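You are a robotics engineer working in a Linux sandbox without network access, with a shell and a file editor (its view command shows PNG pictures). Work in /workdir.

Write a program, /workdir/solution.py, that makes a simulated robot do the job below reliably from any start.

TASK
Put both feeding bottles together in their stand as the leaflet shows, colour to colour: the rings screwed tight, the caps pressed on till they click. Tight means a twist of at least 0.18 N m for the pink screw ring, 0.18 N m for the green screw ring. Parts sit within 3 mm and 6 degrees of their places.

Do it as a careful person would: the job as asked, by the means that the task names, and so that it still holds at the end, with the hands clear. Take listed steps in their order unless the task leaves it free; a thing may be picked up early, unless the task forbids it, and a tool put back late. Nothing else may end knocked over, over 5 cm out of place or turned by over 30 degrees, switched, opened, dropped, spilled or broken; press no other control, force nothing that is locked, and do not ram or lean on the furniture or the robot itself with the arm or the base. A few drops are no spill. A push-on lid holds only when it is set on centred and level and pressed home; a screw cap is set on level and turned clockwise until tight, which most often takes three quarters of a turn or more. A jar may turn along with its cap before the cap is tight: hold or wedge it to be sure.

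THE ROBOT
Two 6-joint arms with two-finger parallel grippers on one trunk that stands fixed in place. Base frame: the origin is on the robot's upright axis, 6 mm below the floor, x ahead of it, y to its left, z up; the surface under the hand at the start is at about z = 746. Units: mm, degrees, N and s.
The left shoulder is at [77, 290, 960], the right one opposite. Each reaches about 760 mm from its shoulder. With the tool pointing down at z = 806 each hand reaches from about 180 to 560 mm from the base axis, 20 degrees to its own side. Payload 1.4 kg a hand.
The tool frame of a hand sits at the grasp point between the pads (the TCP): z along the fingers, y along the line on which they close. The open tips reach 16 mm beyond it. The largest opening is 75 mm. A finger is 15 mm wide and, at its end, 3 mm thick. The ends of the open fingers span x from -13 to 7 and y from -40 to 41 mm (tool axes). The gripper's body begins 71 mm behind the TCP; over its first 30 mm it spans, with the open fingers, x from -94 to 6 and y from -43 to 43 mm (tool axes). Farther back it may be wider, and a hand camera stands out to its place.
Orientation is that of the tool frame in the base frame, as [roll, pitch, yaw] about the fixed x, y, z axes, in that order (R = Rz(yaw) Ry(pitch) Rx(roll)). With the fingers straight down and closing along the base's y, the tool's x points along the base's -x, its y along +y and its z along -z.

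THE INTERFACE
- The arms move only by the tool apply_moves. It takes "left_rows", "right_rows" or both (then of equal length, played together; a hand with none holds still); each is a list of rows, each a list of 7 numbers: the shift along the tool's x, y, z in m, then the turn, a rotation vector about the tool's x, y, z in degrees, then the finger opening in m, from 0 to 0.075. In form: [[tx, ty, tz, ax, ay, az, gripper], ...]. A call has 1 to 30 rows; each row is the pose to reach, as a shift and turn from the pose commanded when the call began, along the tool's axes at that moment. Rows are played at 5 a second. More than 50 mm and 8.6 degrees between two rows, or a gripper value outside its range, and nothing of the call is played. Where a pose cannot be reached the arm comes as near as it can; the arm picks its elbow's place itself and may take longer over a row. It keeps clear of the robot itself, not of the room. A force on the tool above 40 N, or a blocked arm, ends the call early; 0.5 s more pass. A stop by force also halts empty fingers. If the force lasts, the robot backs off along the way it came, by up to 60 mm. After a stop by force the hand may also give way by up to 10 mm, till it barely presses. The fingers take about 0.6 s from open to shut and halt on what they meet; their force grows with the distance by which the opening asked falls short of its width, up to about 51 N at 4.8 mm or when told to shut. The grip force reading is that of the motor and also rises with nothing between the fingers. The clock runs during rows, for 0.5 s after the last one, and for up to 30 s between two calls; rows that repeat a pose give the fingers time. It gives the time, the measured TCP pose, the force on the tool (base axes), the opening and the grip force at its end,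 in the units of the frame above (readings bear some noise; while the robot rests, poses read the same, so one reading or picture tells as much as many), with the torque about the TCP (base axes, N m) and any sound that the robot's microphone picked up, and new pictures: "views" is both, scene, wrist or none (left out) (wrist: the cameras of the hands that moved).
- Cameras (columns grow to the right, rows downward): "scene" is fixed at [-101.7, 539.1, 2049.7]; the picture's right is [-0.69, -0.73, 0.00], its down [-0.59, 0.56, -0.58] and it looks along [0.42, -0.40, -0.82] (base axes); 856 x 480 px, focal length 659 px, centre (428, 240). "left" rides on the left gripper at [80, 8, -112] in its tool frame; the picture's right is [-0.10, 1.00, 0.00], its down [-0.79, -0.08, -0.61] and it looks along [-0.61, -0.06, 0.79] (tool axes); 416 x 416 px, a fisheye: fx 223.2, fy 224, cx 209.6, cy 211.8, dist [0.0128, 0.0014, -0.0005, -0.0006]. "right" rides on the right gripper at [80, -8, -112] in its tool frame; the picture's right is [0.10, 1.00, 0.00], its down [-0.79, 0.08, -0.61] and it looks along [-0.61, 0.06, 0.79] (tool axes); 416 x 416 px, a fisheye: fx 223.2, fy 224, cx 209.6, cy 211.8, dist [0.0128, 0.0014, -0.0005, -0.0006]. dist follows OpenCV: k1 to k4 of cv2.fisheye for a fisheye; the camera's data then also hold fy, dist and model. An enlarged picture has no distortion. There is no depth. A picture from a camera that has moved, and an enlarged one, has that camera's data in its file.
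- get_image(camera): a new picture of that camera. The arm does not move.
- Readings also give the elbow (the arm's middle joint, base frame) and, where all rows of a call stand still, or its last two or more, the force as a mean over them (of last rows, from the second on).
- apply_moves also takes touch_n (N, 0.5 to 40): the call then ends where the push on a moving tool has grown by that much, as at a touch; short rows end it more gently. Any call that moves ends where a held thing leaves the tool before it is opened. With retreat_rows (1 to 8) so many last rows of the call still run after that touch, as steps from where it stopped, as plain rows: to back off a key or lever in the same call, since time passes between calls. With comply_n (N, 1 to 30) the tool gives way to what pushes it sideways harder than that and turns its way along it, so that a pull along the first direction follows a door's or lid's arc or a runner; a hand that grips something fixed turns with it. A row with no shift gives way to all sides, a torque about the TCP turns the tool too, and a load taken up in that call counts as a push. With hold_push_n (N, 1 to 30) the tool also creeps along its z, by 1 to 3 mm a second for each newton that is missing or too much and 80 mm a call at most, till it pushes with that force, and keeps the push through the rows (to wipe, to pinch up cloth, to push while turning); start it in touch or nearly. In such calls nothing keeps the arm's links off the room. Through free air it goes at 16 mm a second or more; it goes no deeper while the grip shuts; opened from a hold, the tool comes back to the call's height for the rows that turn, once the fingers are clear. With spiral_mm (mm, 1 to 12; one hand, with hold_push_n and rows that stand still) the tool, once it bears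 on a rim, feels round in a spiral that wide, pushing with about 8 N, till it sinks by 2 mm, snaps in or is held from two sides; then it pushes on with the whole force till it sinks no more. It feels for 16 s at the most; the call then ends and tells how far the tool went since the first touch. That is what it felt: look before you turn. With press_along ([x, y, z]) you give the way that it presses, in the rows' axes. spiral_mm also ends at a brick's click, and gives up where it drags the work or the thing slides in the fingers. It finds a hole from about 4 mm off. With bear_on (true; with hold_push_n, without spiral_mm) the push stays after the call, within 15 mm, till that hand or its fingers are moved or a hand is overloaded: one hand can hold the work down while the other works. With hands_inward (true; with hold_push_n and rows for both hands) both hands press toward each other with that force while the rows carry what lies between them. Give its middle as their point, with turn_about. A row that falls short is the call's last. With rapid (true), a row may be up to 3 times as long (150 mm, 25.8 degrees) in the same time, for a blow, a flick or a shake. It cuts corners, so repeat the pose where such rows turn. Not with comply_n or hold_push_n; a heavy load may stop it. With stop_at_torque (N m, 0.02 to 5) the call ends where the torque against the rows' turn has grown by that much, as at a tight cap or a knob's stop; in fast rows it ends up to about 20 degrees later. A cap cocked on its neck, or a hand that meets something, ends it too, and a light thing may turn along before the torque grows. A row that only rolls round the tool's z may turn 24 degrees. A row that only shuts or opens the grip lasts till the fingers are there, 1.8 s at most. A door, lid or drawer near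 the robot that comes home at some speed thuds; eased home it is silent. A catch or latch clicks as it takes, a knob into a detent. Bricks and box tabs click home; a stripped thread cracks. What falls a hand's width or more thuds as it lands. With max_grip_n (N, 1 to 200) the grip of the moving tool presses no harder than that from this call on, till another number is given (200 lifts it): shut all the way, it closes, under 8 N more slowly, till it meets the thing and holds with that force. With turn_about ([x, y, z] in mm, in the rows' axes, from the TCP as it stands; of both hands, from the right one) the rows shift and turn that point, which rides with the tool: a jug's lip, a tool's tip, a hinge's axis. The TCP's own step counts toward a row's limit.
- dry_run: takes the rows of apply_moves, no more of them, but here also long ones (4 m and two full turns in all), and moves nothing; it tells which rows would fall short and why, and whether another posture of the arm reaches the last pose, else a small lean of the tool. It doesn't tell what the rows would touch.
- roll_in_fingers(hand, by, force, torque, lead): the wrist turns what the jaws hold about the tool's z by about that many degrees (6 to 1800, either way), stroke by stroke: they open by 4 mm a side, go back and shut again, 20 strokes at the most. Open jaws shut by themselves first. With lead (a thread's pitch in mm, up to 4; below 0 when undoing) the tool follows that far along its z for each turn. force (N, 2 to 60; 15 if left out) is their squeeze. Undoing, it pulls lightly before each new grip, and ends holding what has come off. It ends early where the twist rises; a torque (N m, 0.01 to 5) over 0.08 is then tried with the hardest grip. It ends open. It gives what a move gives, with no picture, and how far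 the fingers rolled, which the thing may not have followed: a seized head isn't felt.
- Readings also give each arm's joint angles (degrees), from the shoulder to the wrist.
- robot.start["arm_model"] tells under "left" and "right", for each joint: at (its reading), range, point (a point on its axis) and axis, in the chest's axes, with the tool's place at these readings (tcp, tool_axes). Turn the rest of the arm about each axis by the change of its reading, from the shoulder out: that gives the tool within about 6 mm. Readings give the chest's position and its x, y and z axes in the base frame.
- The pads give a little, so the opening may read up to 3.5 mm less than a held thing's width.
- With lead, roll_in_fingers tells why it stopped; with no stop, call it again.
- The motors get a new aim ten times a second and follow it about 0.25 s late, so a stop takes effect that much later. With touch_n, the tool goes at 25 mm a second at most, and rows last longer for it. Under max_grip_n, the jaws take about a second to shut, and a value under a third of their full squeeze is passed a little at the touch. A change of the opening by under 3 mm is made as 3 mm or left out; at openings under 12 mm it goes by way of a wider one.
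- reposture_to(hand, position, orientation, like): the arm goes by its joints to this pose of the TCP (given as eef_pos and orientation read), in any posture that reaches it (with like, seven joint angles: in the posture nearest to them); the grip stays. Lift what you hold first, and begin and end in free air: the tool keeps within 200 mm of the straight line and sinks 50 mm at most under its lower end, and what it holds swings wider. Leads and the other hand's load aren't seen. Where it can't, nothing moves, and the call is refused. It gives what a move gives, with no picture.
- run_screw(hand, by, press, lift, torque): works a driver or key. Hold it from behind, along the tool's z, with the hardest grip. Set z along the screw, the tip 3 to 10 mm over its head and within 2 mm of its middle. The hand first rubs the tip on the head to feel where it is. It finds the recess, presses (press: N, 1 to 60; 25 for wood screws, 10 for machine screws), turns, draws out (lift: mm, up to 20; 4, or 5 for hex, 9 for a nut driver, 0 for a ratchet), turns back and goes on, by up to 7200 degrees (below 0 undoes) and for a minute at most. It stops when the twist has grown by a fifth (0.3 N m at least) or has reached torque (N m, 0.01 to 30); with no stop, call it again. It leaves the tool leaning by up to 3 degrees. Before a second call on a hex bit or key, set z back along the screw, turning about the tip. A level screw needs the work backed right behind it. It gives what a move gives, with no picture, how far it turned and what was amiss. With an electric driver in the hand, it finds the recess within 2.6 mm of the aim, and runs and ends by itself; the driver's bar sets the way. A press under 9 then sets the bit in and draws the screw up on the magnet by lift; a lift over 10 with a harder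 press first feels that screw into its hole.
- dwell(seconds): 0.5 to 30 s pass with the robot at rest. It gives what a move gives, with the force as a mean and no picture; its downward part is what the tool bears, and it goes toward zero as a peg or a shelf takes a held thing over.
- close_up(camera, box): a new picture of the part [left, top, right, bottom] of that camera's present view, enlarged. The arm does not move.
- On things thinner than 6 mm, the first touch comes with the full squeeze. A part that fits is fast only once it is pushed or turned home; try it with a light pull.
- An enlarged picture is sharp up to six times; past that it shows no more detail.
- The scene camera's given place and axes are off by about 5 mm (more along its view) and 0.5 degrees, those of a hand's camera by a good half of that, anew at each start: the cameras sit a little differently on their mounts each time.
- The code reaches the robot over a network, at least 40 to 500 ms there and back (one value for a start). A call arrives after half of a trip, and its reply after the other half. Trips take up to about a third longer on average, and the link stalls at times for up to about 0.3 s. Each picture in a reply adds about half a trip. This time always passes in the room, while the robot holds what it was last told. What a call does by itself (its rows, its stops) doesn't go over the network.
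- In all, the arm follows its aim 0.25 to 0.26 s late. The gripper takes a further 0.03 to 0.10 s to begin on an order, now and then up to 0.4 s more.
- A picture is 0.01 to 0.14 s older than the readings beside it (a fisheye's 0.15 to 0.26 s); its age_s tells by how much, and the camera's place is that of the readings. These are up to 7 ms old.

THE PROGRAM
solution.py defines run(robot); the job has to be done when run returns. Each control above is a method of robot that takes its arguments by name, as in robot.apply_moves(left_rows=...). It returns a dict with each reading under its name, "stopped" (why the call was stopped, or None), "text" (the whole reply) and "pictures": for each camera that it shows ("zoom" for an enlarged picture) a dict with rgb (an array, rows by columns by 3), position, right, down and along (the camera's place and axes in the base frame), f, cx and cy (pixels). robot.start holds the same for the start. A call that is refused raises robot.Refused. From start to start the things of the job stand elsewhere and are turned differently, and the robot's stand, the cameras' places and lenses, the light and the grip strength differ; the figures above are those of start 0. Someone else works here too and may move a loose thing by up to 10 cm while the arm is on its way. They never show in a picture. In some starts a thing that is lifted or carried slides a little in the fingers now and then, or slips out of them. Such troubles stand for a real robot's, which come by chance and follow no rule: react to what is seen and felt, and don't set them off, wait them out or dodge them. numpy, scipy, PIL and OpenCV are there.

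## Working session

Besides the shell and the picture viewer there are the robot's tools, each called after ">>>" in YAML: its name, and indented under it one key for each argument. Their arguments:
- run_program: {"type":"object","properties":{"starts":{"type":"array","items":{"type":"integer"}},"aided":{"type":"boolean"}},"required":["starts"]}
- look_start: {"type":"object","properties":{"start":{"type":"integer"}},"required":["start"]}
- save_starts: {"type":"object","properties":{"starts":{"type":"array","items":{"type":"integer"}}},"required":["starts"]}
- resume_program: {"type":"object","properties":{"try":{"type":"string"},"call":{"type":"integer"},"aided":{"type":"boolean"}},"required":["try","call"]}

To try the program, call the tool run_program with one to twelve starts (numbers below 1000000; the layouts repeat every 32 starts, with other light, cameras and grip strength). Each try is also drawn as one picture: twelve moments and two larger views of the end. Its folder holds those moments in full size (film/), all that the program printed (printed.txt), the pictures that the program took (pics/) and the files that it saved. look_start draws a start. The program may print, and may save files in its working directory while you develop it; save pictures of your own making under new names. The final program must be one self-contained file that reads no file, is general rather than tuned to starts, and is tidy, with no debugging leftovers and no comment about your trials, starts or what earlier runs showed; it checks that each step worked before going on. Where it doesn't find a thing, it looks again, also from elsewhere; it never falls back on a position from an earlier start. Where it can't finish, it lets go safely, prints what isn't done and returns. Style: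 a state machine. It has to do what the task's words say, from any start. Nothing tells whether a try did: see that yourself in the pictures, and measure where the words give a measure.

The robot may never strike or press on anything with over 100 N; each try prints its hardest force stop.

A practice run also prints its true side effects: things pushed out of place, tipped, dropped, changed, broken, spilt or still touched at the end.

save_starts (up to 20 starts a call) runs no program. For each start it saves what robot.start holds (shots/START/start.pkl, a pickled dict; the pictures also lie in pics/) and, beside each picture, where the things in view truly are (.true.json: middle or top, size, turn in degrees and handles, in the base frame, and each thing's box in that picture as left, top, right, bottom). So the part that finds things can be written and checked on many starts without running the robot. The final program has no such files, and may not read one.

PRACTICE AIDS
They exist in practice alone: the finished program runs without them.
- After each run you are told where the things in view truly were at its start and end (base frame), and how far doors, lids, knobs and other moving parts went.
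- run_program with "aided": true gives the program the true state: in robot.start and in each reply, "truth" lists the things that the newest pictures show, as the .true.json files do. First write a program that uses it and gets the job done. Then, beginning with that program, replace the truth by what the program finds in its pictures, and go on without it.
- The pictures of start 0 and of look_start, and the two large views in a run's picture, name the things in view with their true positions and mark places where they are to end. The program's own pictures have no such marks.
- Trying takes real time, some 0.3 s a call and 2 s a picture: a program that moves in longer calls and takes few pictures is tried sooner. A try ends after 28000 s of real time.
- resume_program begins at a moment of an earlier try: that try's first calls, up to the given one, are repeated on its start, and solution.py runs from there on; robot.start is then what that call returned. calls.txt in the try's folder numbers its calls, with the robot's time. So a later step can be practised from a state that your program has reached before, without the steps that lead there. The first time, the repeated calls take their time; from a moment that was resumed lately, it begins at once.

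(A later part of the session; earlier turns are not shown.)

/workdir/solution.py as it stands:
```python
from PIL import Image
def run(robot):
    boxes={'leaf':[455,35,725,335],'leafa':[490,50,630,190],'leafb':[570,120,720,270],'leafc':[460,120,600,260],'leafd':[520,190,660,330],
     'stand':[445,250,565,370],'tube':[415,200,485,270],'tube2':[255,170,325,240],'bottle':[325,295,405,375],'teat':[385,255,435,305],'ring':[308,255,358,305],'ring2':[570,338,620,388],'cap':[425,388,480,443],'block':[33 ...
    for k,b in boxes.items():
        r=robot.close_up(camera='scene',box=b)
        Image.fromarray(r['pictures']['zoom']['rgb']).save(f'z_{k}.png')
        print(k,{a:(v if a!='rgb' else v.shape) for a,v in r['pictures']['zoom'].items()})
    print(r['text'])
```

View /workdir/view/a.png

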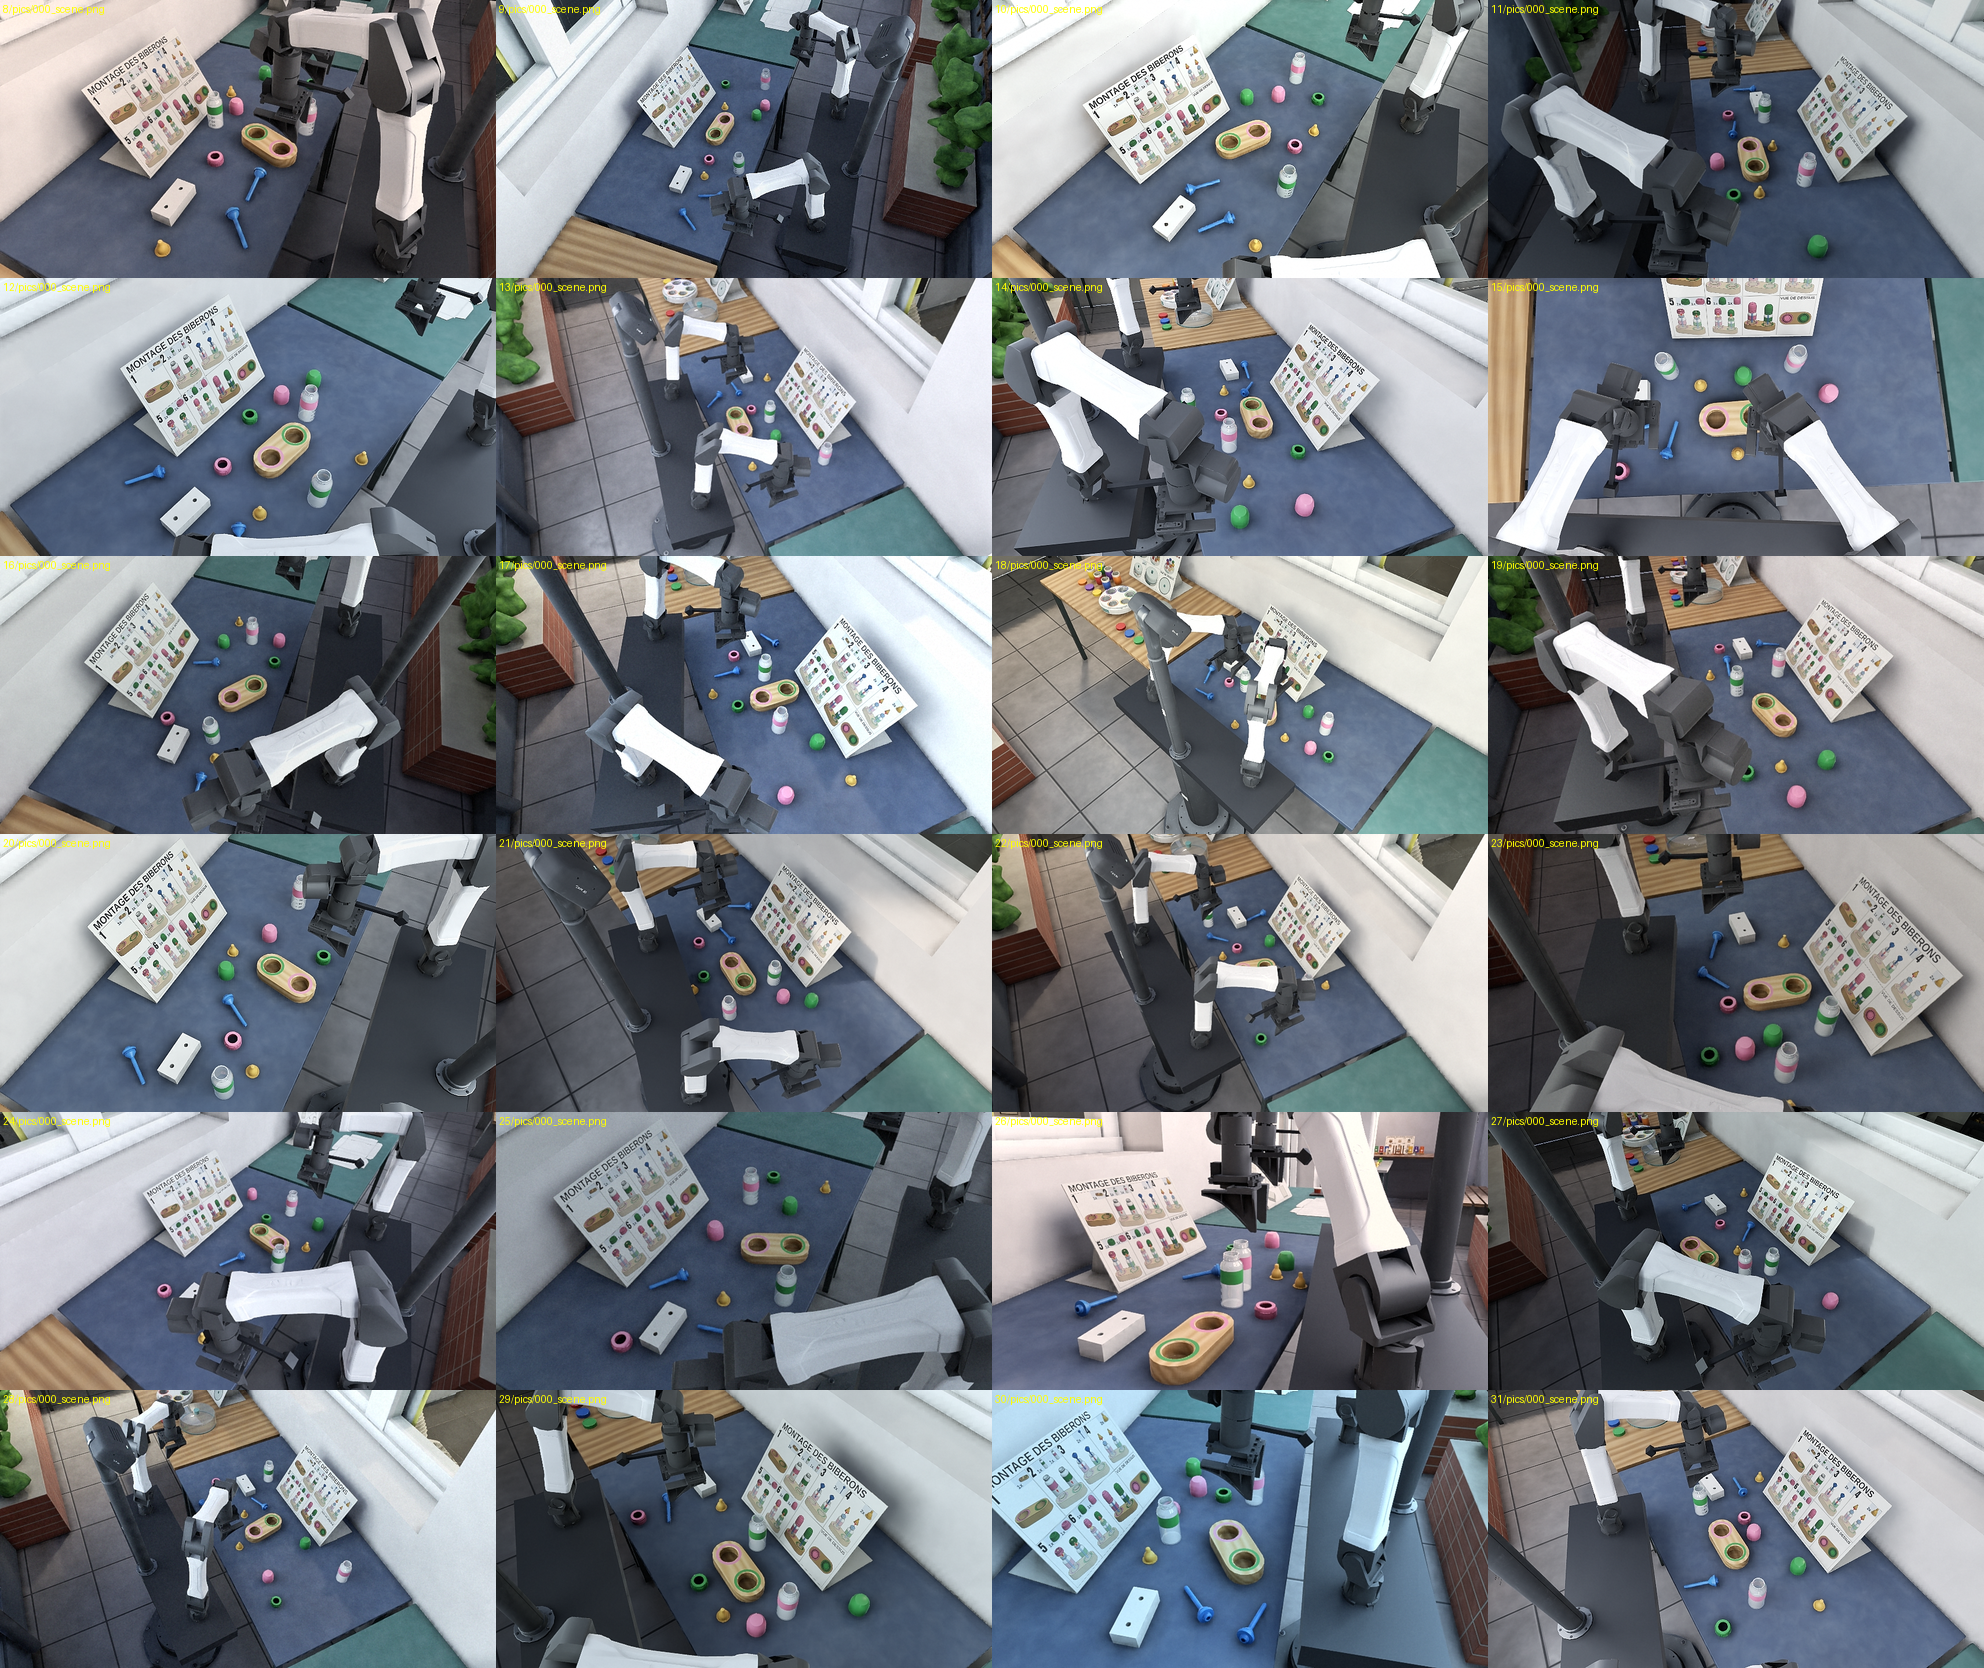

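View /workdir/view/b.png

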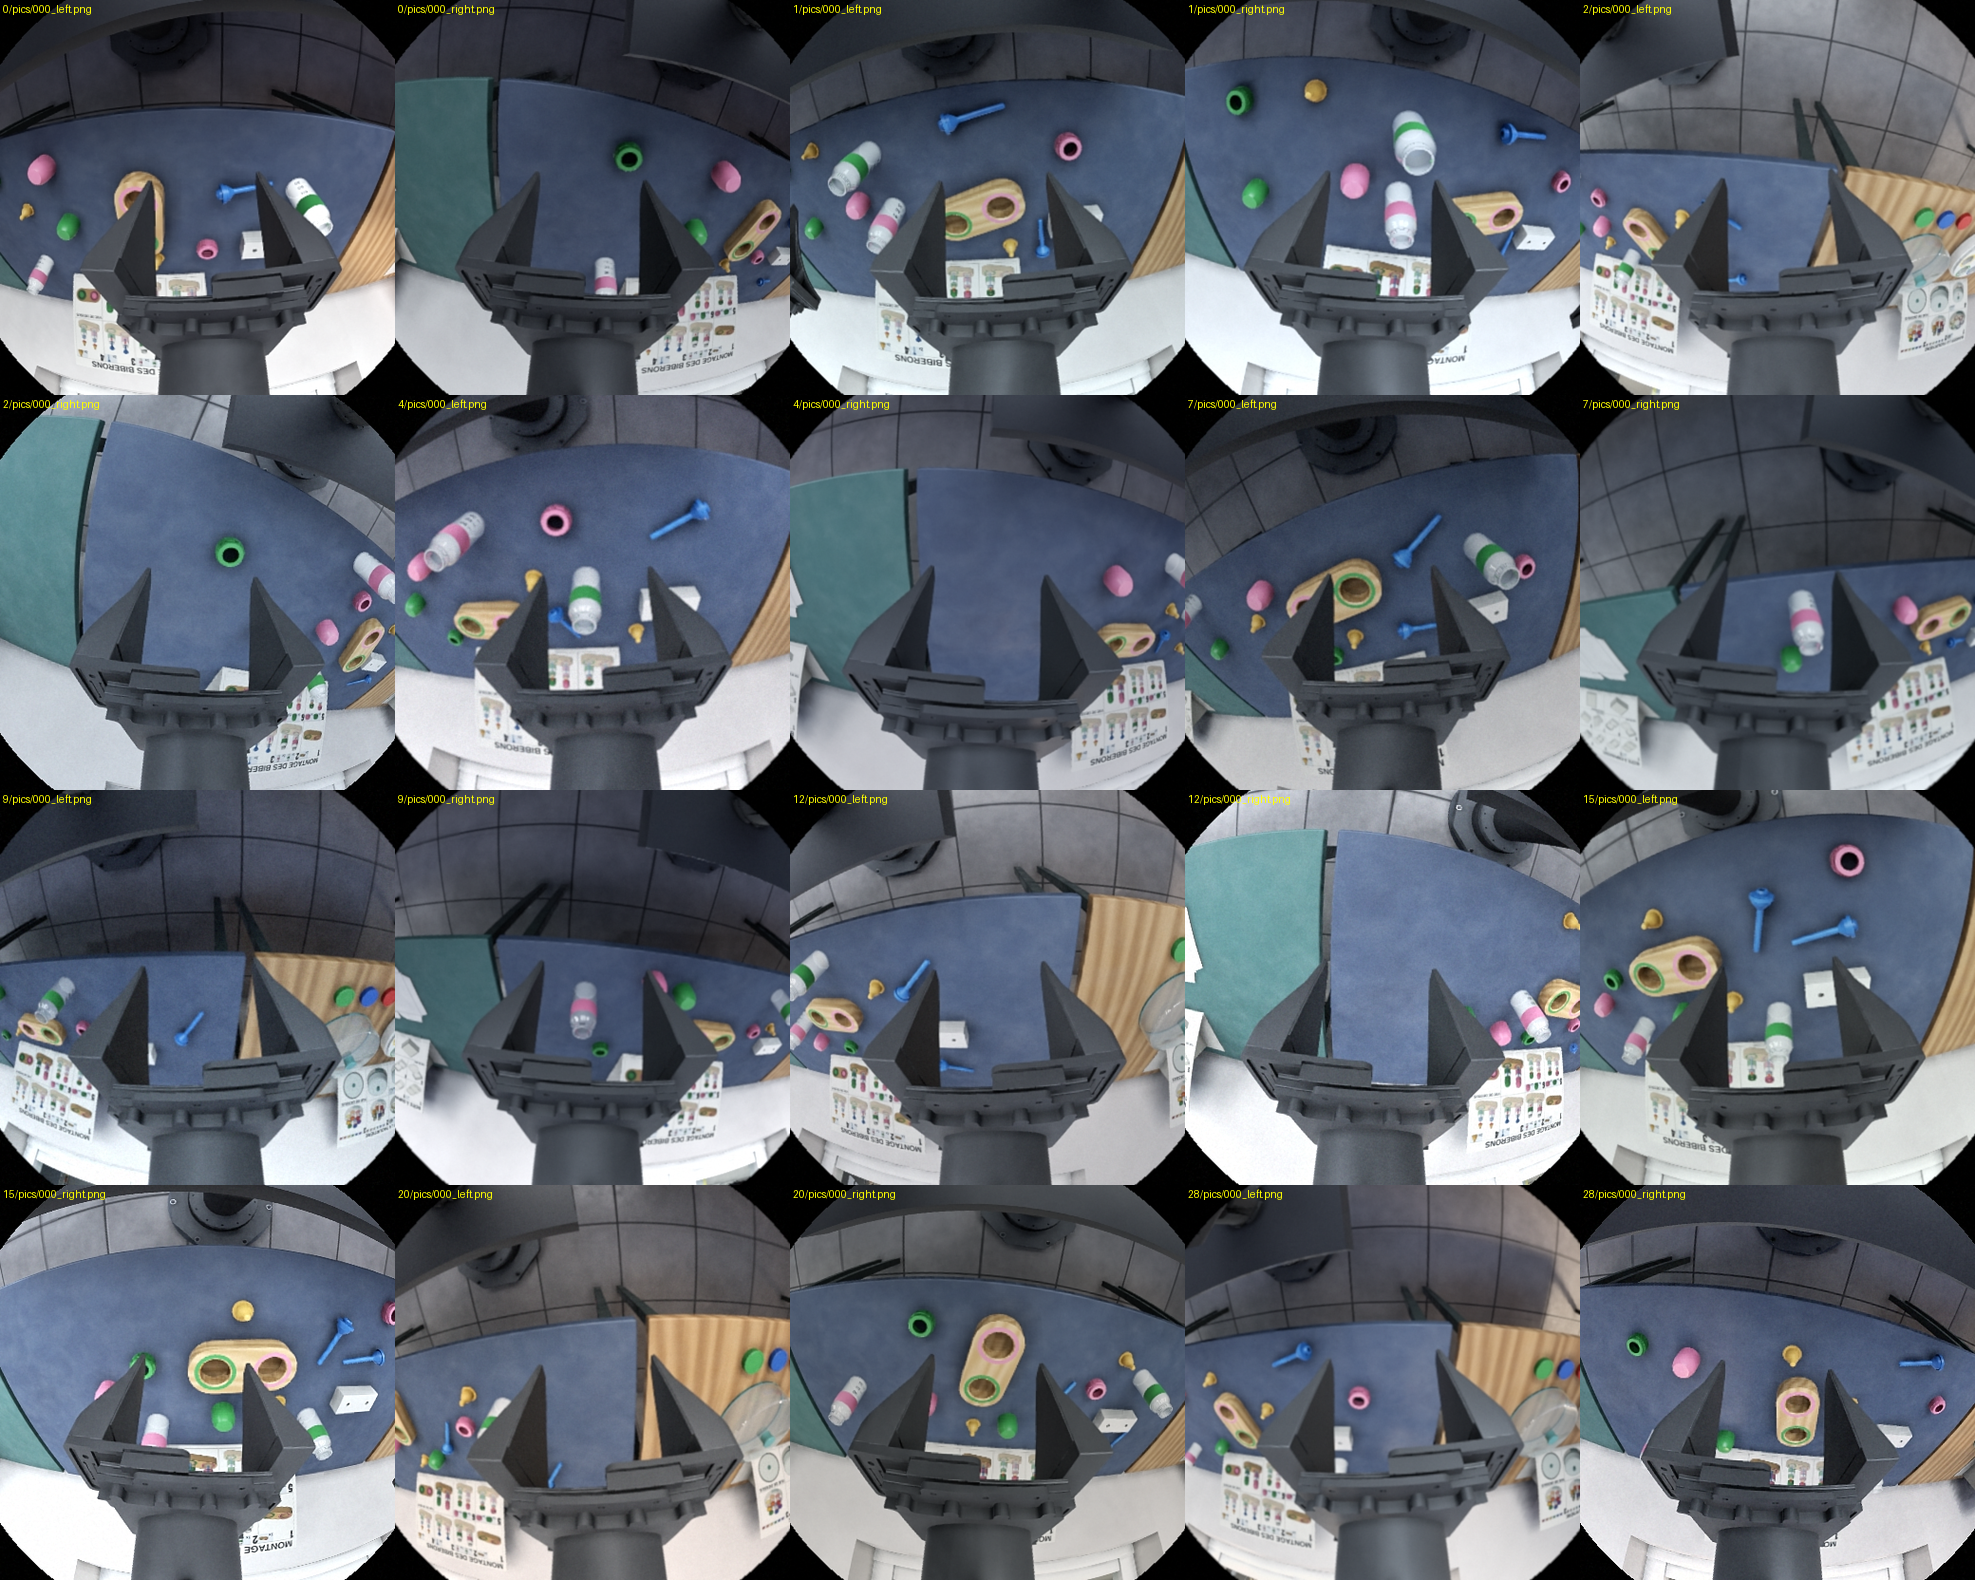

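```bash
cd /workdir; cat > tools/k0.py <<'E'
import pickle,numpy as np
from scipy.spatial.transform import Rotation as R
np.set_printoptions(suppress=True,precision=3,linewidth=200)
def poe(m,q):
    T=np.eye(4);pts=[];axs=[]
    for i in range(7):
        a=np.array(m['axis'][i]);p=np.array(m['point'][i])
        pts.append(T[:3,:3]@p+T[:3,3]);axs.append(T[:3,:3]@a)
        E=np.eye(4);E[:3,:3]=R.from_rotvec(a*np.radians(q[i]-m['at'][i])).as_matrix();E[:3,3]=p-E[:3,:3]@p
        T=T@E
    return np.array(pts),np.array(axs),T[:3,:3]@m['tcp']+T[:3,3],T[:3,:3]@np.array(m['tool_axes']).T
for s in (0,7):
  d=pickle.load(open(f'shots/{s}/start.pkl','rb'))
  for h in('left','right'):
    m=d['arm_model'][h]
    p,a,t,M=poe(m,[0,0,0,90,90,90,0])
    print(h);print(np.c_[p,a]);print(t);print(M)
E
python3 tools/k0.py
```

```text
left
[[ 60.    300.    -40.9     0.      0.     -1.   ]
 [ 80.014 300.039   0.     -0.      1.      0.   ]
 [ 80.014 300.039   0.      0.      0.      0.   ]
 [ 80.027 299.941 263.959  -0.      1.     -0.   ]
 [325.059 299.96  324.006  -0.      1.     -0.   ]
 [364.497 300.01  249.993   1.      0.     -0.   ]
 [325.038 300.031 214.686  -0.      0.      1.   ]]
[280.982 299.998  83.685]
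[[-1. -0.  0.]
 [-0.  1. -0.]
 [-0. -0. -1.]]
right
[[  60.    -300.     -40.9      0.       0.       1.   ]
 [  79.997 -300.036   -0.       0.       1.       0.   ]
 [  79.997 -300.036   -0.       0.       0.       0.   ]
 [  79.968 -299.98   264.035    0.       1.      -0.   ]
 [ 325.025 -299.996  324.083    0.       1.      -0.   ]
 [ 364.53  -299.994  250.092   -1.       0.      -0.   ]
 [ 324.943 -299.977  214.738    0.      -0.      -1.   ]]
[ 280.981 -300.01    83.774]
[[-1.  0.  0.]
 [-0.  1. -0.]
 [-0. -0. -1.]]
left
[[ 60.    300.    -40.9     0.      0.     -1.   ]
 [ 79.981 299.965   0.      0.      1.      0.   ]
 [ 79.981 299.965   0.      0.      0.      0.   ]
 [ 79.961 300.016 263.994   0.      1.      0.   ]
 [324.993 299.97  324.005   0.      1.      0.   ]
 [364.463 299.965 250.047   1.      0.      0.   ]
 [324.96  300.032 214.671   0.      0.      1.   ]]
[280.97  300.     83.732]
[[-1. -0. -0.]
 [-0.  1. -0.]
 [-0. -0. -1.]]
right
[[  60.    -300.     -40.9      0.       0.       1.   ]
 [  80.002 -299.94     0.      -0.       1.       0.   ]
 [  80.002 -299.94     0.       0.       0.       0.   ]
 [  80.042 -299.953  263.978   -0.       1.       0.   ]
 [ 324.959 -299.951  323.981   -0.       1.       0.   ]
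 [ 364.557 -300.002  249.998   -1.      -0.      -0.   ]
 [ 324.996 -300.005  214.666    0.       0.      -1.   ]]
[ 281.009 -300.016   83.72 ]
[[-1. -0.  0.]
 [-0.  1.  0.]
 [-0.  0. -1.]]
```

```bash
cd /workdir; mkdir -p src exp; cat > exp/base.py <<'E'
import numpy as np, cv2, pickle, time, os
from scipy.spatial.transform import Rotation as Rot
np.set_printoptions(suppress=True,precision=2,linewidth=200)
SIDE={'left':1,'right':-1}
DOWN=np.diag([-1.,1.,-1.])
def rot(axis,deg):
    a=np.radians(deg);c,s=np.cos(a),np.sin(a)
    return np.array({'x':[[1,0,0],[0,c,-s],[0,s,c]],'y':[[c,0,s],[0,1,0],[-s,0,c]],'z':[[c,-s,0],[s,c,0],[0,0,1]]}[axis],float)
def pose(R,p):
    T=np.eye(4);T[:3,:3]=R;T[:3,3]=p;return T
def inv(T): return pose(T[:3,:3].T,-T[:3,:3].T@T[:3,3])
def rv(R): return Rot.from_matrix(R[:3,:3]).as_rotvec(degrees=True)
def rm(v): return Rot.from_rotvec(v,degrees=True).as_matrix()
def canon(h,j):
    s=SIDE[h];return np.array([-s*j[0],j[1],j[3]-90,j[4]-90,s*(j[5]-90),s*j[6]])
def fk(h,q):
    R=rot('z',q[0]);p=np.array([60,300*SIDE[h],960.])+R@[20,0,0]
    R=R@rot('y',q[1]);p=p+R@[0,0,264]
    R=R@rot('y',q[2]);p=p+R@[245,0,60]
    R=R@rot('y',q[3]);p=p+R@[0,0,-74]
    R=R@rot('x',q[4])@rot('z',q[5])@DOWN
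    return pose(R,p+R@[44,0,166.3])
def tool(p,az=0,tilt=0,roll=0): return pose(rot('z',az)@rot('y',-tilt)@rot('z',roll)@DOWN,p)
def azim(h,p): return np.degrees(np.arctan2(p[1]-300*SIDE[h],p[0]-60))
class X:
    def __init__(s,robot):
        s.robot=robot;s.r=robot.start;s.log=[('start',{},robot.start)]
        s.g={h:s.r[h+'_grip_width'] for h in SIDE};s.cmd={h:s.T(h) for h in SIDE}
    def T(s,h): return pose(Rot.from_euler('xyz',s.r[h+'_orientation'],degrees=True).as_matrix(),s.r[h+'_eef_pos'])
    def q(s,h): return canon(h,s.r[h+'_joint angles'])
    def call(s,name,**k):
        r=getattr(s.robot,name)(**k);s.log.append((name,k,r))
        if 'left_eef_pos' in r: s.r=r
        return r
    def rows(s,A,B,g,mm=30,deg=7):
        D=inv(A)@B;v=rv(D);n=int(max(1,np.ceil(np.linalg.norm(D[:3,3])/mm),np.ceil(np.linalg.norm(v)/deg)))
        n=min(n,28)
        return [[*map(float,D[:3,3]*k/n/1000),*map(float,v*k/n),g/1000] for k in range(1,n+1)]
    def go(s,h,B,mm=30,deg=7,hold=0,rel=False,**k):
        A=s.T(h) if rel else s.cmd[h]
        rows=s.rows(A,B,s.g[h],mm,deg);rows+=rows[-1:]*hold
        r=s.call('apply_moves',**{h+'_rows':rows},**k);s.cmd[h]=s.cmd[h]@inv(A)@B
        s.show(h,B);return r
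    def show(s,h,B=None):
        r=s.r;T=s.T(h)
        print(len(s.log)-1,h,'p',T[:3,3],*(('err',T[:3,3]-B[:3,3],rv(T[:3,:3]@B[:3,:3].T)) if B is not None else ()),'F',r[h+'_wrist_force'],'M',r[h+'_torque'],'g',r[h+'_grip_width'],r[h+'_gripper_force'],r['stopped'] or '',[l for l in r['text'].split('\n') if not l.startswith(('left_','right_','time_s','chest'))] or '')
    def grip(s,h,g,n=1,**k):
        s.g[h]=g;r=s.call('apply_moves',**{h+'_rows':[[0,0,0,0,0,0,g/1000]]*n},**k);s.show(h);return r
    def save(s): pickle.dump(s.log,open('log.pkl','wb'))
def run(robot):
    x=X(robot)
    try: main(x)
    finally: x.save()
E
cat > exp/e1.py <<'E'
def main(x):
    print(os.getcwd())
    h='left'
    r=x.call('dry_run',left_rows=[[0,0,0,0,0,0,0.075],[-0.4,0,0,0,0,0,0.075]]);print(r['text'],r.keys())
    t=time.time()
    T=tool([380,170,950],-22,0)
    x.go(h,T);print(x.r['text'])
    x.grip(h,75,5)
    for ax in range(3):
      for sg in (1,-1):
        for i in range(6):
            T=T.copy();T[ax,3]+=sg*1.0;x.go(h,T)
    print('t',time.time()-t)
    for p,tl in (([380,170,950],30),([520,100,930],30),([520,100,930],50),([600,300,880],45),([300,300,880],0),([300,300,830],-20),([350,130,830],0)):
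        x.go(h,tool(p,azim(h,p),tl),views='wrist');print('   fk',fk(h,x.q(h))[:3,3]-x.T(h)[:3,3],rv(fk(h,x.q(h))[:3,:3]@x.T(h)[:3,:3].T),x.q(h))
        x.grip(h,75,3)
    print('t',time.time()-t)
    for b in ([160,130,260,230],[100,70,320,290],[0,0,416,416],[20,150,120,250]):
        r=x.call('close_up',camera=h,box=b);print({a:(v if a!='rgb' else v.shape) for a,v in r['pictures']['zoom'].items()},r['text'],r.keys())
    print('t',time.time()-t)
    r=x.call('get_image',camera=h);print({a:(v if a!='rgb' else v.shape) for a,v in r['pictures'][h].items()},r['text'],r.keys())
E
cat exp/base.py exp/e1.py > solution.py
```

```text
(no output)
```

>>> run_program:
  starts: [4]
  aided: true

```text
start 4: the program ran to its end; ended at 69 s after 58 calls; force stops 0; side effects: none; picture: runs/004_start4/film.png
truly, at the start (base frame, mm): beech bottle stand middle [553.0, -49.0, 768.0], turned -93.0 degrees; pink feeding bottle middle [326.0, 3.0, 813.0], turned -142.0 degrees; blue vent tube middle [367.0, 361.0, 762.0], turned -149.0 degrees; amber teat middle [459.0, 90.0, 770.0], turned -152.0 degrees; green feeding bottle middle [471.0, 192.0, 813.0], turned 109.0 degrees; blue vent tube middle [587.0, 132.0, 762.0], turned -67.0 degrees; amber teat middle [635.0, 291.0, 770.0], turned 156.0 degrees; pink screw ring middle [347.0, 161.0, 762.0], turned -128.0 degrees; pink teat cap middle [375.0, -164.0, 775.0], turned 167.0 degrees; green screw ring middle [620.0, -217.0, 762.0], turned 25.0 degrees; green teat cap middle [477.0, -273.0, 775.0], turned 177.0 degrees; white draining block middle [543.0, 357.0, 768.0], turned -92.0 degrees
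truly, at the end (base frame, mm): beech bottle stand middle [553.0, -49.0, 768.0], turned -93.0 degrees; pink feeding bottle middle [326.0, 3.0, 813.0], turned -142.0 degrees; blue vent tube middle [367.0, 361.0, 762.0], turned -149.0 degrees; amber teat middle [459.0, 90.0, 770.0], turned -152.0 degrees; green feeding bottle middle [471.0, 192.0, 813.0], turned 109.0 degrees; blue vent tube middle [587.0, 132.0, 762.0], turned -67.0 degrees; amber teat middle [635.0, 291.0, 770.0], turned 156.0 degrees; pink screw ring middle [347.0, 161.0, 762.0], turned -128.0 degrees; pink teat cap middle [375.0, -164.0, 775.0], turned 167.0 degrees; green screw ring middle [620.0, -217.0, 762.0], turned 25.0 degrees; green teat cap middle [477.0, -273.0, 775.0], turned 177.0 degrees; white draining block middle [543.0, 357.0, 768.0], turned -92.0 degrees; leaflet middle [784.0, 32.0, 882.0], turned -93.0 degrees
1.2 828.3] F [-7.4, 0.8, -0.3] M [0.05, -0.12, 0.01] g 75.0 0.0  ["left joints allow a turn about the tool's z of: [120.0, -120.0]"]
52 left p [344.  134.2 835. ] err [-6.   4.2  5. ] [0.34 1.19 0.68] F [-6.5, 3.5, 0.5] M [0.11, 0.11, 0.07] g 75.0 0.0  ["left joints allow a turn about the tool's z of: [120.0, -120.0]"]
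   fk [0.21 0.35 0.11] [-0.04 -0.09  0.1 ] [-30.   30.1  10.5 -39.5  -0.3   0.4]
53 left p [344.  133.9 834.9] F [-7.1, 4.2, 0.8] M [0.04, 0.11, 0.01] g 75.0 0.1  ["left joints allow a turn about the tool's z of: [120.0, -120.0]"]
t 45.168214082717896
{'position': array([280.1, 180.4, 947.9]), 'right': array([ 0.58,  0.82, -0.01]), 'down': array([ 0.66, -0.46,  0.6 ]), 'along': array([ 0.48, -0.35, -0.8 ]), 'f': 872.6, 'cx': 206.0, 'cy': 341.1, 'age_s': 0.176, 'rgb': (416, 416, 3)} 3.91 times; it has an f, cx and cy of its own dict_keys(['stopped', 'text', '3.91 times; it has an f, cx and cy of its own', 'truth', 'pictures'])
{'position': array([280.1, 180.4, 947.9]), 'right': array([ 0.58,  0.82, -0.01]), 'down': array([ 0.66, -0.46,  0.6 ]), 'along': array([ 0.48, -0.35, -0.8 ]), 'f': 331.8, 'cx': 206.9, 'cy': 275.7, 'age_s': 0.177, 'rgb': (416, 416, 3)} 1.49 times; it has an f, cx and cy of its own dict_keys(['stopped', 'text', '1.49 times; it has an f, cx and cy of its own', 'truth', 'pictures'])
{'position': array([280.1, 180.4, 947.9]), 'right': array([ 0.58,  0.82, -0.01]), 'down': array([ 0.66, -0.46,  0.6 ]), 'along': array([ 0.48, -0.35, -0.8 ]), 'f': 97.0, 'cx': 207.8, 'cy': 207.8, 'age_s': 0.192, 'rgb': (416, 416, 3)} 0.43 times; it has an f, cx and cy of its own dict_keys(['stopped', 'text', '0.43 times; it has an f, cx and cy of its own', 'truth', 'pictures'])
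{'position': array([280.1, 180.4, 947.9]), 'right': array([ 0.58,  0.82, -0.01]), 'down': array([ 0.66, -0.46,  0.6 ]), 'along': array([ 0.48, -0.35, -0.8 ]), 'f': 565.1, 'cx': 655.2, 'cy': 249.9, 'age_s': 0.193, 'rgb': (416, 416, 3)} 2.53 times; it has an f, cx and cy of its own dict_keys(['stopped', 'text', '2.53 times; it has an f, cx and cy of its own', 'truth', 'pictures'])
t 48.05233979225159
{'position': array([280.1, 180.4, 947.9]), 'right': array([ 0.58,  0.82, -0.01]), 'down': array([ 0.66, -0.46,  0.6 ]), 'along': array([ 0.48, -0.35, -0.8 ]), 'f': 223.2, 'cx': 209.6, 'cy': 211.8, 'fy': 224.0, 'dist': array([ 0.01,  0.  , -0.  , -0.  ]), 'model': 'fisheye', 'age_s': 0.185, 'rgb': (416, 416, 3)} taken dict_keys(['stopped', 'text', 'taken', 'truth', 'pictures'])
```

```bash
cd /workdir; cat $(ls -d runs/* | tail -1)/printed.txt | cut -c1-420 | head -95
```

```text
/workdir/runs/004_start4
left hand would fall short: row 2 (row 2: joint 4 at its end (1 is at the shoulder); short by 277.0 mm and 0.0 degrees; no clear posture reaches the last pose from here) dict_keys(['stopped', 'text', 'left hand would fall short', 'truth', 'pictures'])
2 left p [374.6 175.6 950.6] err [-5.4  5.6  0.6] [0.65 0.29 1.8 ] F [-8.9, 4.1, -3.6] M [0.08, -0.01, 0.09] g 75.0 0.0  ["left joints allow a turn about the tool's z of: [120.0, -120.0]"]
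time_s: 1.8
left_eef_pos: [374.6, 175.6, 950.6]
left_orientation: [179.5, -0.5, 159.8]
left_wrist_force: [-8.9, 4.1, -3.6]
left_torque: [0.08, -0.01, 0.09]
left_grip_width: 75.0
left_gripper_force: 0.0
left_joint angles: [21.6, 25.1, 0.0, 80.6, 74.8, 90.5, 1.5]
left_elbow: [182.9, 251.1, 1198.9]
right_eef_pos: [274.5, -440.8, 971.6]
right_orientation: [-179.6, -1.5, 179.2]
right_wrist_force: [0.0, -0.4, 0.2]
right_torque: [-0.04, -0.02, 0.02]
right_grip_width: 75.0
right_gripper_force: 0.1
right_joint angles: [-28.1, 6.0, 0.0, 100.5, 74.7, 91.0, -27.3]
right_elbow: [102.1, -322.0, 1222.9]
left joints allow a turn about the tool's z of: [120.0, -120.0]
chest position: [0.0, 0.0, 959.8]
chest axes: [[1.0, 0.0, 0.0], [0.0, 1.0, 0.0], [0.0, 0.0, 1.0]]
3 left p [375.3 175.7 951.2] F [-8.7, 4.4, -3.1] M [0.06, 0.0, 0.05] g 75.0 0.1  ["left joints allow a turn about the tool's z of: [120.0, -120.0]"]
4 left p [376.3 175.4 952.1] err [-4.7  5.4  2.1] [ 0.5  -0.09  1.1 ] F [-8.9, 3.1, -3.4] M [0.06, -0.03, 0.07] g 75.0 0.1  ["left joints allow a turn about the tool's z of: [120.0, -120.0]"]
5 left p [377.8 174.8 951.6] err [-4.2  4.8  1.6] [ 0.47 -0.18  1.1 ] F [-9.6, 4.5, -3.9] M [0.06, -0.02, 0.05] g 75.0 0.1  ["left joints allow a turn about the tool's z of: [120.0, -120.0]"]
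6 left p [379.4 174.2 952. ] err [-3.6  4.2  2. ] [ 0.39 -0.37  1.  ] F [-9.3, 4.4, -3.8] M [0.07, -0.02, 0.02] g 75.0 0.0  ["left joints allow a turn about the tool's z of: [120.0, -120.0]"]
7 left p [380.8 173.8 952.3] err [-3.2  3.8  2.3] [ 0.36 -0.46  1.  ] F [-8.9, 4.0, -3.3] M [0.05, -0.03, 0.08] g 75.0 0.0  ["left joints allow a turn about the tool's z of: [120.0, -120.0]"]
8 left p [381.7 173.7 952.1] err [-3.3  3.7  2.1] [ 0.36 -0.46  1.  ] F [-9.0, 4.0, -3.3] M [0.08, -0.06, 0.06] g 75.0 0.0  ["left joints allow a turn about the tool's z of: [120.0, -120.0]"]
9 left p [383.2 173.6 952.1] err [-2.8  3.6  2.1] [ 0.32 -0.56  0.9 ] F [-8.8, 3.1, -4.0] M [0.02, -0.08, 0.05] g 75.0 0.0  ["left joints allow a turn about the tool's z of: [120.0, -120.0]"]
10 left p [383.1 173.2 952.1] err [-1.9  3.2  2.1] [ 0.28 -0.65  0.8 ] F [-7.6, 3.9, -2.6] M [0.03, -0.04, 0.04] g 75.0 0.0  ["left joints allow a turn about the tool's z of: [120.0, -120.0]"]
11 left p [383.1 173.1 952.1] err [-0.9  3.1  2.1] [ 0.28 -0.65  0.8 ] F [-7.4, 3.2, -2.8] M [0.02, -0.04, 0.04] g 75.0 0.1  ["left joints allow a turn about the tool's z of: [120.0, -120.0]"]
12 left p [383.1 173.1 952. ] err [0.1 3.1 2. ] [ 0.28 -0.65  0.8 ] F [-5.2, 2.6, -1.8] M [0.05, -0.1, 0.02] g 75.0 0.1  ["left joints allow a turn about the tool's z of: [120.0, -120.0]"]
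13 left p [383.2 173.1 952. ] err [1.2 3.1 2. ] [ 0.28 -0.65  0.8 ] F [-1.6, 1.7, -1.4] M [0.03, -0.07, 0.06] g 75.0 0.0  ["left joints allow a turn about the tool's z of: [120.0, -120.0]"]
14 left p [383.2 173.2 952. ] err [2.2 3.2 2. ] [ 0.28 -0.65  0.8 ] F [-1.6, 1.9, -0.1] M [0.04, -0.08, 0.04] g 75.0 0.0  ["left joints allow a turn about the tool's z of: [120.0, -120.0]"]
15 left p [383.1 173.1 952. ] err [3.1 3.1 2. ] [ 0.28 -0.65  0.8 ] F [1.9, 0.4, 1.7] M [0.07, -0.06, 0.02] g 75.0 0.0  ["left joints allow a turn about the tool's z of: [120.0, -120.0]"]
16 left p [383.2 173.2 952. ] err [3.2 2.2 2. ] [ 0.28 -0.65  0.8 ] F [3.1, -1.2, 1.4] M [0.07, -0.04, 0.05] g 75.0 0.0  ["left joints allow a turn about the tool's z of: [120.0, -120.0]"]
17 left p [383.2 173.2 952. ] err [3.2 1.2 2. ] [ 0.28 -0.65  0.8 ] F [2.1, -0.3, 2.7] M [0.07, -0.01, 0.03] g 75.0 0.0  ["left joints allow a turn about the tool's z of: [120.0, -120.0]"]
18 left p [383.3 173.5 952. ] err [3.3 0.5 2. ] [ 0.28 -0.65  0.8 ] F [2.2, -0.9, 1.7] M [0.04, -0.02, 0.05] g 75.0 0.2  ["left joints allow a turn about the tool's z of: [120.0, -120.0]"]
19 left p [383.6 174.1 952. ] err [3.6 0.1 2. ] [ 0.28 -0.65  0.8 ] F [3.0, -1.5, 2.7] M [0.06, -0.02, 0.07] g 75.0 0.1  ["left joints allow a turn about the tool's z of: [120.0, -120.0]"]
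20 left p [383.6 174.9 951.9] err [ 3.6 -0.1  1.9] [ 0.28 -0.65  0.7 ] F [3.9, -1.7, 2.9] M [0.06, -0.03, 0.1] g 75.0 0.0  ["left joints allow a turn about the tool's z of: [120.0, -120.0]"]
21 left p [383.2 175.4 951.5] err [ 3.2 -0.6  1.5] [ 0.32 -0.56  0.6 ] F [5.6, -1.9, 2.4] M [0.08, 0.0, 0.09] g 75.0 0.0  ["left joints allow a turn about the tool's z of: [120.0, -120.0]"]
22 left p [383.1 175.1 951.5] err [3.1 0.1 1.5] [ 0.32 -0.56  0.6 ] F [4.9, -2.9, 2.0] M [0.06, 0.01, 0.05] g 75.0 0.1  ["left joints allow a turn about the tool's z of: [120.0, -120.0]"]
23 left p [383.1 175.  951.5] err [3.1 1.  1.5] [ 0.32 -0.56  0.5 ] F [5.8, -2.1, 2.8] M [0.0, -0.01, 0.05] g 75.0 0.0  ["left joints allow a turn about the tool's z of: [120.0, -120.0]"]
24 left p [383.1 174.3 951.6] err [3.1 1.3 1.6] [ 0.32 -0.56  0.4 ] F [4.3, 0.1, 2.5] M [0.03, 0.0, 0.0] g 75.0 0.0  ["left joints allow a turn about the tool's z of: [120.0, -120.0]"]
25 left p [383.  173.9 951.6] err [3.  1.9 1.6] [ 0.32 -0.56  0.4 ] F [2.3, -0.7, 0.9] M [0.07, -0.03, 0.05] g 75.0 0.1  ["left joints allow a turn about the tool's z of: [120.0, -120.0]"]
26 left p [382.9 173.6 951.7] err [2.9 2.6 1.7] [ 0.32 -0.56  0.4 ] F [2.2, 0.2, 1.6] M [0.04, -0.03, -0.01] g 75.0 0.1  ["left joints allow a turn about the tool's z of: [120.0, -120.0]"]
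27 left p [382.9 173.5 951.7] err [2.9 3.5 1.7] [ 0.32 -0.56  0.4 ] F [2.0, 0.0, 0.8] M [0.08, -0.02, -0.01] g 75.0 0.1  ["left joints allow a turn about the tool's z of: [120.0, -120.0]"]
28 left p [382.8 173.5 951.7] err [2.8 3.5 0.7] [ 0.32 -0.56  0.4 ] F [1.1, 0.5, 1.4] M [0.04, -0.02, 0.02] g 75.0 0.1  ["left joints allow a turn about the tool's z of: [120.0, -120.0]"]
29 left p [382.7 173.6 951.8] err [ 2.7  3.6 -0.2] [ 0.32 -0.56  0.4 ] F [0.9, 1.3, 0.2] M [0.03, -0.06, 0.01] g 75.0 0.1  ["left joints allow a turn about the tool's z of: [120.0, -120.0]"]
30 left p [382.6 173.6 951.8] err [ 2.6  3.6 -1.2] [ 0.35 -0.46  0.4 ] F [-1.4, 1.4, -1.2] M [0.02, -0.06, -0.03] g 75.0 0.1  ["left joints allow a turn about the tool's z of: [120.0, -120.0]"]
31 left p [382.6 173.6 951.8] err [ 2.6  3.6 -2.2] [ 0.35 -0.46  0.4 ] F [-1.6, 1.6, -2.0] M [0.03, -0.09, 0.01] g 75.0 0.0  ["left joints allow a turn about the tool's z of: [120.0, -120.0]"]
32 left p [382.3 173.5 952. ] err [ 2.3  3.5 -3. ] [ 0.35 -0.46  0.4 ] F [-4.1, 2.0, -2.9] M [0.02, -0.1, 0.01] g 75.0 0.1  ["left joints allow a turn about the tool's z of: [120.0, -120.0]"]
33 left p [382.3 173.5 952. ] err [ 2.3  3.5 -4. ] [ 0.35 -0.46  0.4 ] F [-3.6, 2.4, -3.0] M [0.02, -0.12, 0.0] g 75.0 0.0  ["left joints allow a turn about the tool's z of: [120.0, -120.0]"]
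34 left p [382.3 173.5 952. ] err [ 2.3  3.5 -3. ] [ 0.35 -0.46  0.4 ] F [-2.4, 2.3, -1.9] M [0.03, -0.12, 0.02] g 75.0 0.2  ["left joints allow a turn about the tool's z of: [120.0, -120.0]"]
35 left p [382.4 173.5 952. ] err [ 2.4  3.5 -2. ] [ 0.35 -0.46  0.4 ] F [-2.1, 1.1, -1.1] M [0.04, -0.12, -0.04] g 75.0 0.1  ["left joints allow a turn about the tool's z of: [120.0, -120.0]"]
36 left p [382.6 173.4 951.9] err [ 2.6  3.4 -1.1] [ 0.35 -0.46  0.4 ] F [-1.5, 2.0, -1.0] M [0.05, -0.09, 0.03] g 75.0 0.1  ["left joints allow a turn about the tool's z of: [120.0, -120.0]"]
37 left p [382.7 173.4 951.9] err [ 2.7  3.4 -0.1] [ 0.32 -0.56  0.4 ] F [-1.2, 0.9, -0.6] M [0.06, -0.07, 0.0] g 75.0 0.0  ["left joints allow a turn about the tool's z of: [120.0, -120.0]"]
38 left p [382.8 173.3 951.8] err [2.8 3.3 0.8] [ 0.32 -0.56  0.4 ] F [0.2, 0.8, -0.2] M [0.04, 0.0, -0.01] g 75.0 0.1  ["left joints allow a turn about the tool's z of: [120.0, -120.0]"]
39 left p [382.8 173.3 951.8] err [2.8 3.3 1.8] [ 0.32 -0.56  0.4 ] F [-0.1, 1.0, 0.2] M [0.06, 0.0, -0.02] g 75.0 0.1  ["left joints allow a turn about the tool's z of: [120.0, -120.0]"]
t 25.267598390579224
40 left p [373.3 176.3 945.7] err [-6.7  6.3 -4.3] [1.39 3.   0.6 ] F [6.4, -0.2, 3.3] M [0.07, 0.11, 0.0] g 75.0 0.1  ["left joints allow a turn about the tool's z of: [120.0, -120.0]"]
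   fk [ 0.17 -0.19  0.44] [ 0.   -0.11  0.03] [-21.7  -0.1  23.8 -50.5   0.3   0.1]
41 left p [379.6 173.7 947.8] F [6.5, -1.5, 1.8] M [0.08, 0.17, -0.02] g 75.0 0.0  ["left joints allow a turn about the tool's z of: [120.0, -120.0]"]
42 left p [524.2 103.1 935.7] err [4.2 3.1 5.7] [-0.63 -1.91  0.8 ] F [-10.0, 5.2, -3.1] M [-0.05, -0.16, 0.07] g 75.0 0.0  ["left joints allow a turn about the tool's z of: [120.0, -120.0]"]
   fk [-0.24 -0.3  -0.17] [-0.07  0.03  0.01] [-23.1  32.7 -14.5 -50.2   0.3   0.3]
43 left p [521.4 104.2 934.4] F [-10.9, 4.4, -3.7] M [-0.03, -0.15, 0.06] g 75.0 0.0  ["left joints allow a turn about the tool's z of: [120.0, -120.0]"]
44 left p [519.4 104.6 917. ] err [ -0.6   4.6 -13. ] [0.99 2.51 0.92] F [8.9, -3.1, 1.1] M [0.05, 0.15, 0.05] g 75.0 0.0  ["left joints allow a turn about the tool's z of: [120.0, -120.0]"]
   fk [-0.19  0.14  0.39] [-0.02  0.01 -0.03] [-23.1  21.7  13.6 -82.6   0.3   0.4]
45 left p [520.6 104.  917.9] F [8.9, -2.6, 0.4] M [0.05, 0.14, 0.04] g 75.0 0.1  ["left joints allow a turn about the tool's z of: [120.0, -120.0]"]
46 left p [598.  300.7 885.8] err [-2.   0.7  5.8] [ 0.15 -1.5   0.64] F [-9.4, 0.0, -0.1] M [-0.05, -0.13, 0.02] g 75.0 0.0  ["left joints allow a turn about the tool's z of: [120.0, -120.0]"]
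   fk [-0.32  0.09 -0.49] [0.05 0.1  0.04] [ -0.1  32.6   4.4 -83.4   0.7   0.4]
47 left p [598.1 301.  886.2] F [-10.3, 0.0, -1.5] M [0.04, -0.14, 0.11] g 75.0 0.0  ["left joints allow a turn about the tool's z of: [120.0, -120.0]"]
48 left p [312.1 301.2 877.6] err [12.1  1.2 -2.4] [ 0.7  -1.3   0.21] F [5.7, -0.4, -1.1] M [0.06, -0.17, -0.03] g 75.0 0.0  ["left joints allow a turn about the tool's z of: [120.0, -120.0]"]
   fk [-0.16  0.08 -0.22] [-0.01 -0.    0.1 ] [ -0.1   8.7  29.  -39.    0.7   0.4]
49 left p [309.9 301.1 877.9] F [6.8, 0.5, -0.2] M [0.1, -0.13, 0.01] g 75.0 0.0  ["left joints allow a turn about the tool's z of: [120.0, -120.0]"]
50 left p [301.6 301.4 826.2] err [ 1.6  1.4 -3.8] [ 0.76 -1.8  -0.06] F [-7.3, -0.3, -0.2] M [0.06, -0.13, -0.01] g 75.0 0.1  ["left joints allow a turn about the tool's z of: [120.0, -120.0]"]
   fk [-0.49 -0.02 -0.15] [-0.    0.1   0.02] [ -0.1  30.4  19.1 -31.2   0.7   0.3]
51 left p [299.2 301.2 828.3] F [-7.4, 0.8, -0.3] M [0.05, -0.12, 0.01] g 75.0 0.0  ["left joints allow a turn about the tool's z of: [120.0, -120.0]"]
52 left p [344.  134.2 835. ] err [-6.   4.2  5. ] [0.34 1.19 0.68] F [-6.5, 3.5, 0.5] M [0.11, 0.11, 0.07] g 75.0 0.0  ["left joints allow a turn about the tool's z of: [120.0, -120.0]"]
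   fk [0.21 0.35 0.11] [-0.04 -0.09  0.1 ] [-30.   30.1  10.5 -39.5  -0.3   0.4]
53 left p [344.  133.9 834.9] F [-7.1, 4.2, 0.8] M [0.04, 0.11, 0.01] g 75.0 0.1  ["left joints allow a turn about the tool's z of: [120.0, -120.0]"]
t 45.168214082717896
{'position': array([280.1, 180.4, 947.9]), 'right': array([ 0.58,  0.82, -0.01]), 'down': array([ 0.66, -0.46,  0.6 ]), 'along': array([ 0.48, -0.35, -0.8 ]), 'f': 872.6, 'cx': 206.0, 'cy': 341.1, 'age_s': 0.176, 'rgb': (416, 416, 3)} 3.91 times; it has an f, cx and cy of its own dict_keys(['stopped', 'text', '3.91 times; it has an f, cx and cy of its own', 'truth', 'pictures'])
{'position': array([280.1, 180.4, 947.9]), 'right': array([ 0.58,  0.82, -0.01]), 'down': array([ 0.66, -0.46,  0.6 ]), 'along': array([ 0.48, -0.35, -0.8 ]), 'f': 331.8, 'cx': 206.9, 'cy': 275.7, 'age_s': 0.177, 'rgb': (416, 416, 3)} 1.49 times; it has an f, cx and cy of its own dict_keys(['stopped', 'text', '1.49 times; it has an f, cx and cy of its own', 'truth', 'pictures'])
{'position': array([280.1, 180.4, 947.9]), 'right': array([ 0.58,  0.82, -0.01]), 'down': array([ 0.66, -0.46,  0.6 ]), 'along': array([ 0.48, -0.35, -0.8 ]), 'f': 97.0, 'cx': 207.8, 'cy': 207.8, 'age_s': 0.192, 'rgb': (416, 416, 3)} 0.43 times; it has an f, cx and cy of its own dict_keys(['stopped', 'text', '0.43 times; it has an f, cx and cy of its own', 'truth', 'pictures'])
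{'position': array([280.1, 180.4, 947.9]), 'right': array([ 0.58,  0.82, -0.01]), 'down': array([ 0.66, -0.46,  0.6 ]), 'along': array([ 0.48, -0.35, -0.8 ]), 'f': 565.1, 'cx': 655.2, 'cy': 249.9, 'age_s': 0.193, 'rgb': (416, 416, 3)} 2.53 times; it has an f, cx and cy of its own dict_keys(['stopped', 'text', '2.53 times; it has an f, cx and cy of its own', 'truth', 'pictures'])
t 48.05233979225159
{'position': array([280.1, 180.4, 947.9]), 'right': array([ 0.58,  0.82, -0.01]), 'down': array([ 0.66, -0.46,  0.6 ]), 'along': array([ 0.48, -0.35, -0.8 ]), 'f': 223.2, 'cx': 209.6, 'cy': 211.8, 'fy': 224.0, 'dist': array([ 0.01,  0.  , -0.  , -0.  ]), 'model': 'fisheye', 'age_s': 0.185, 'rgb': (416, 416, 3)} taken dict_keys(['stopped', 'text', 'taken', 'truth', 'pictures'])
```

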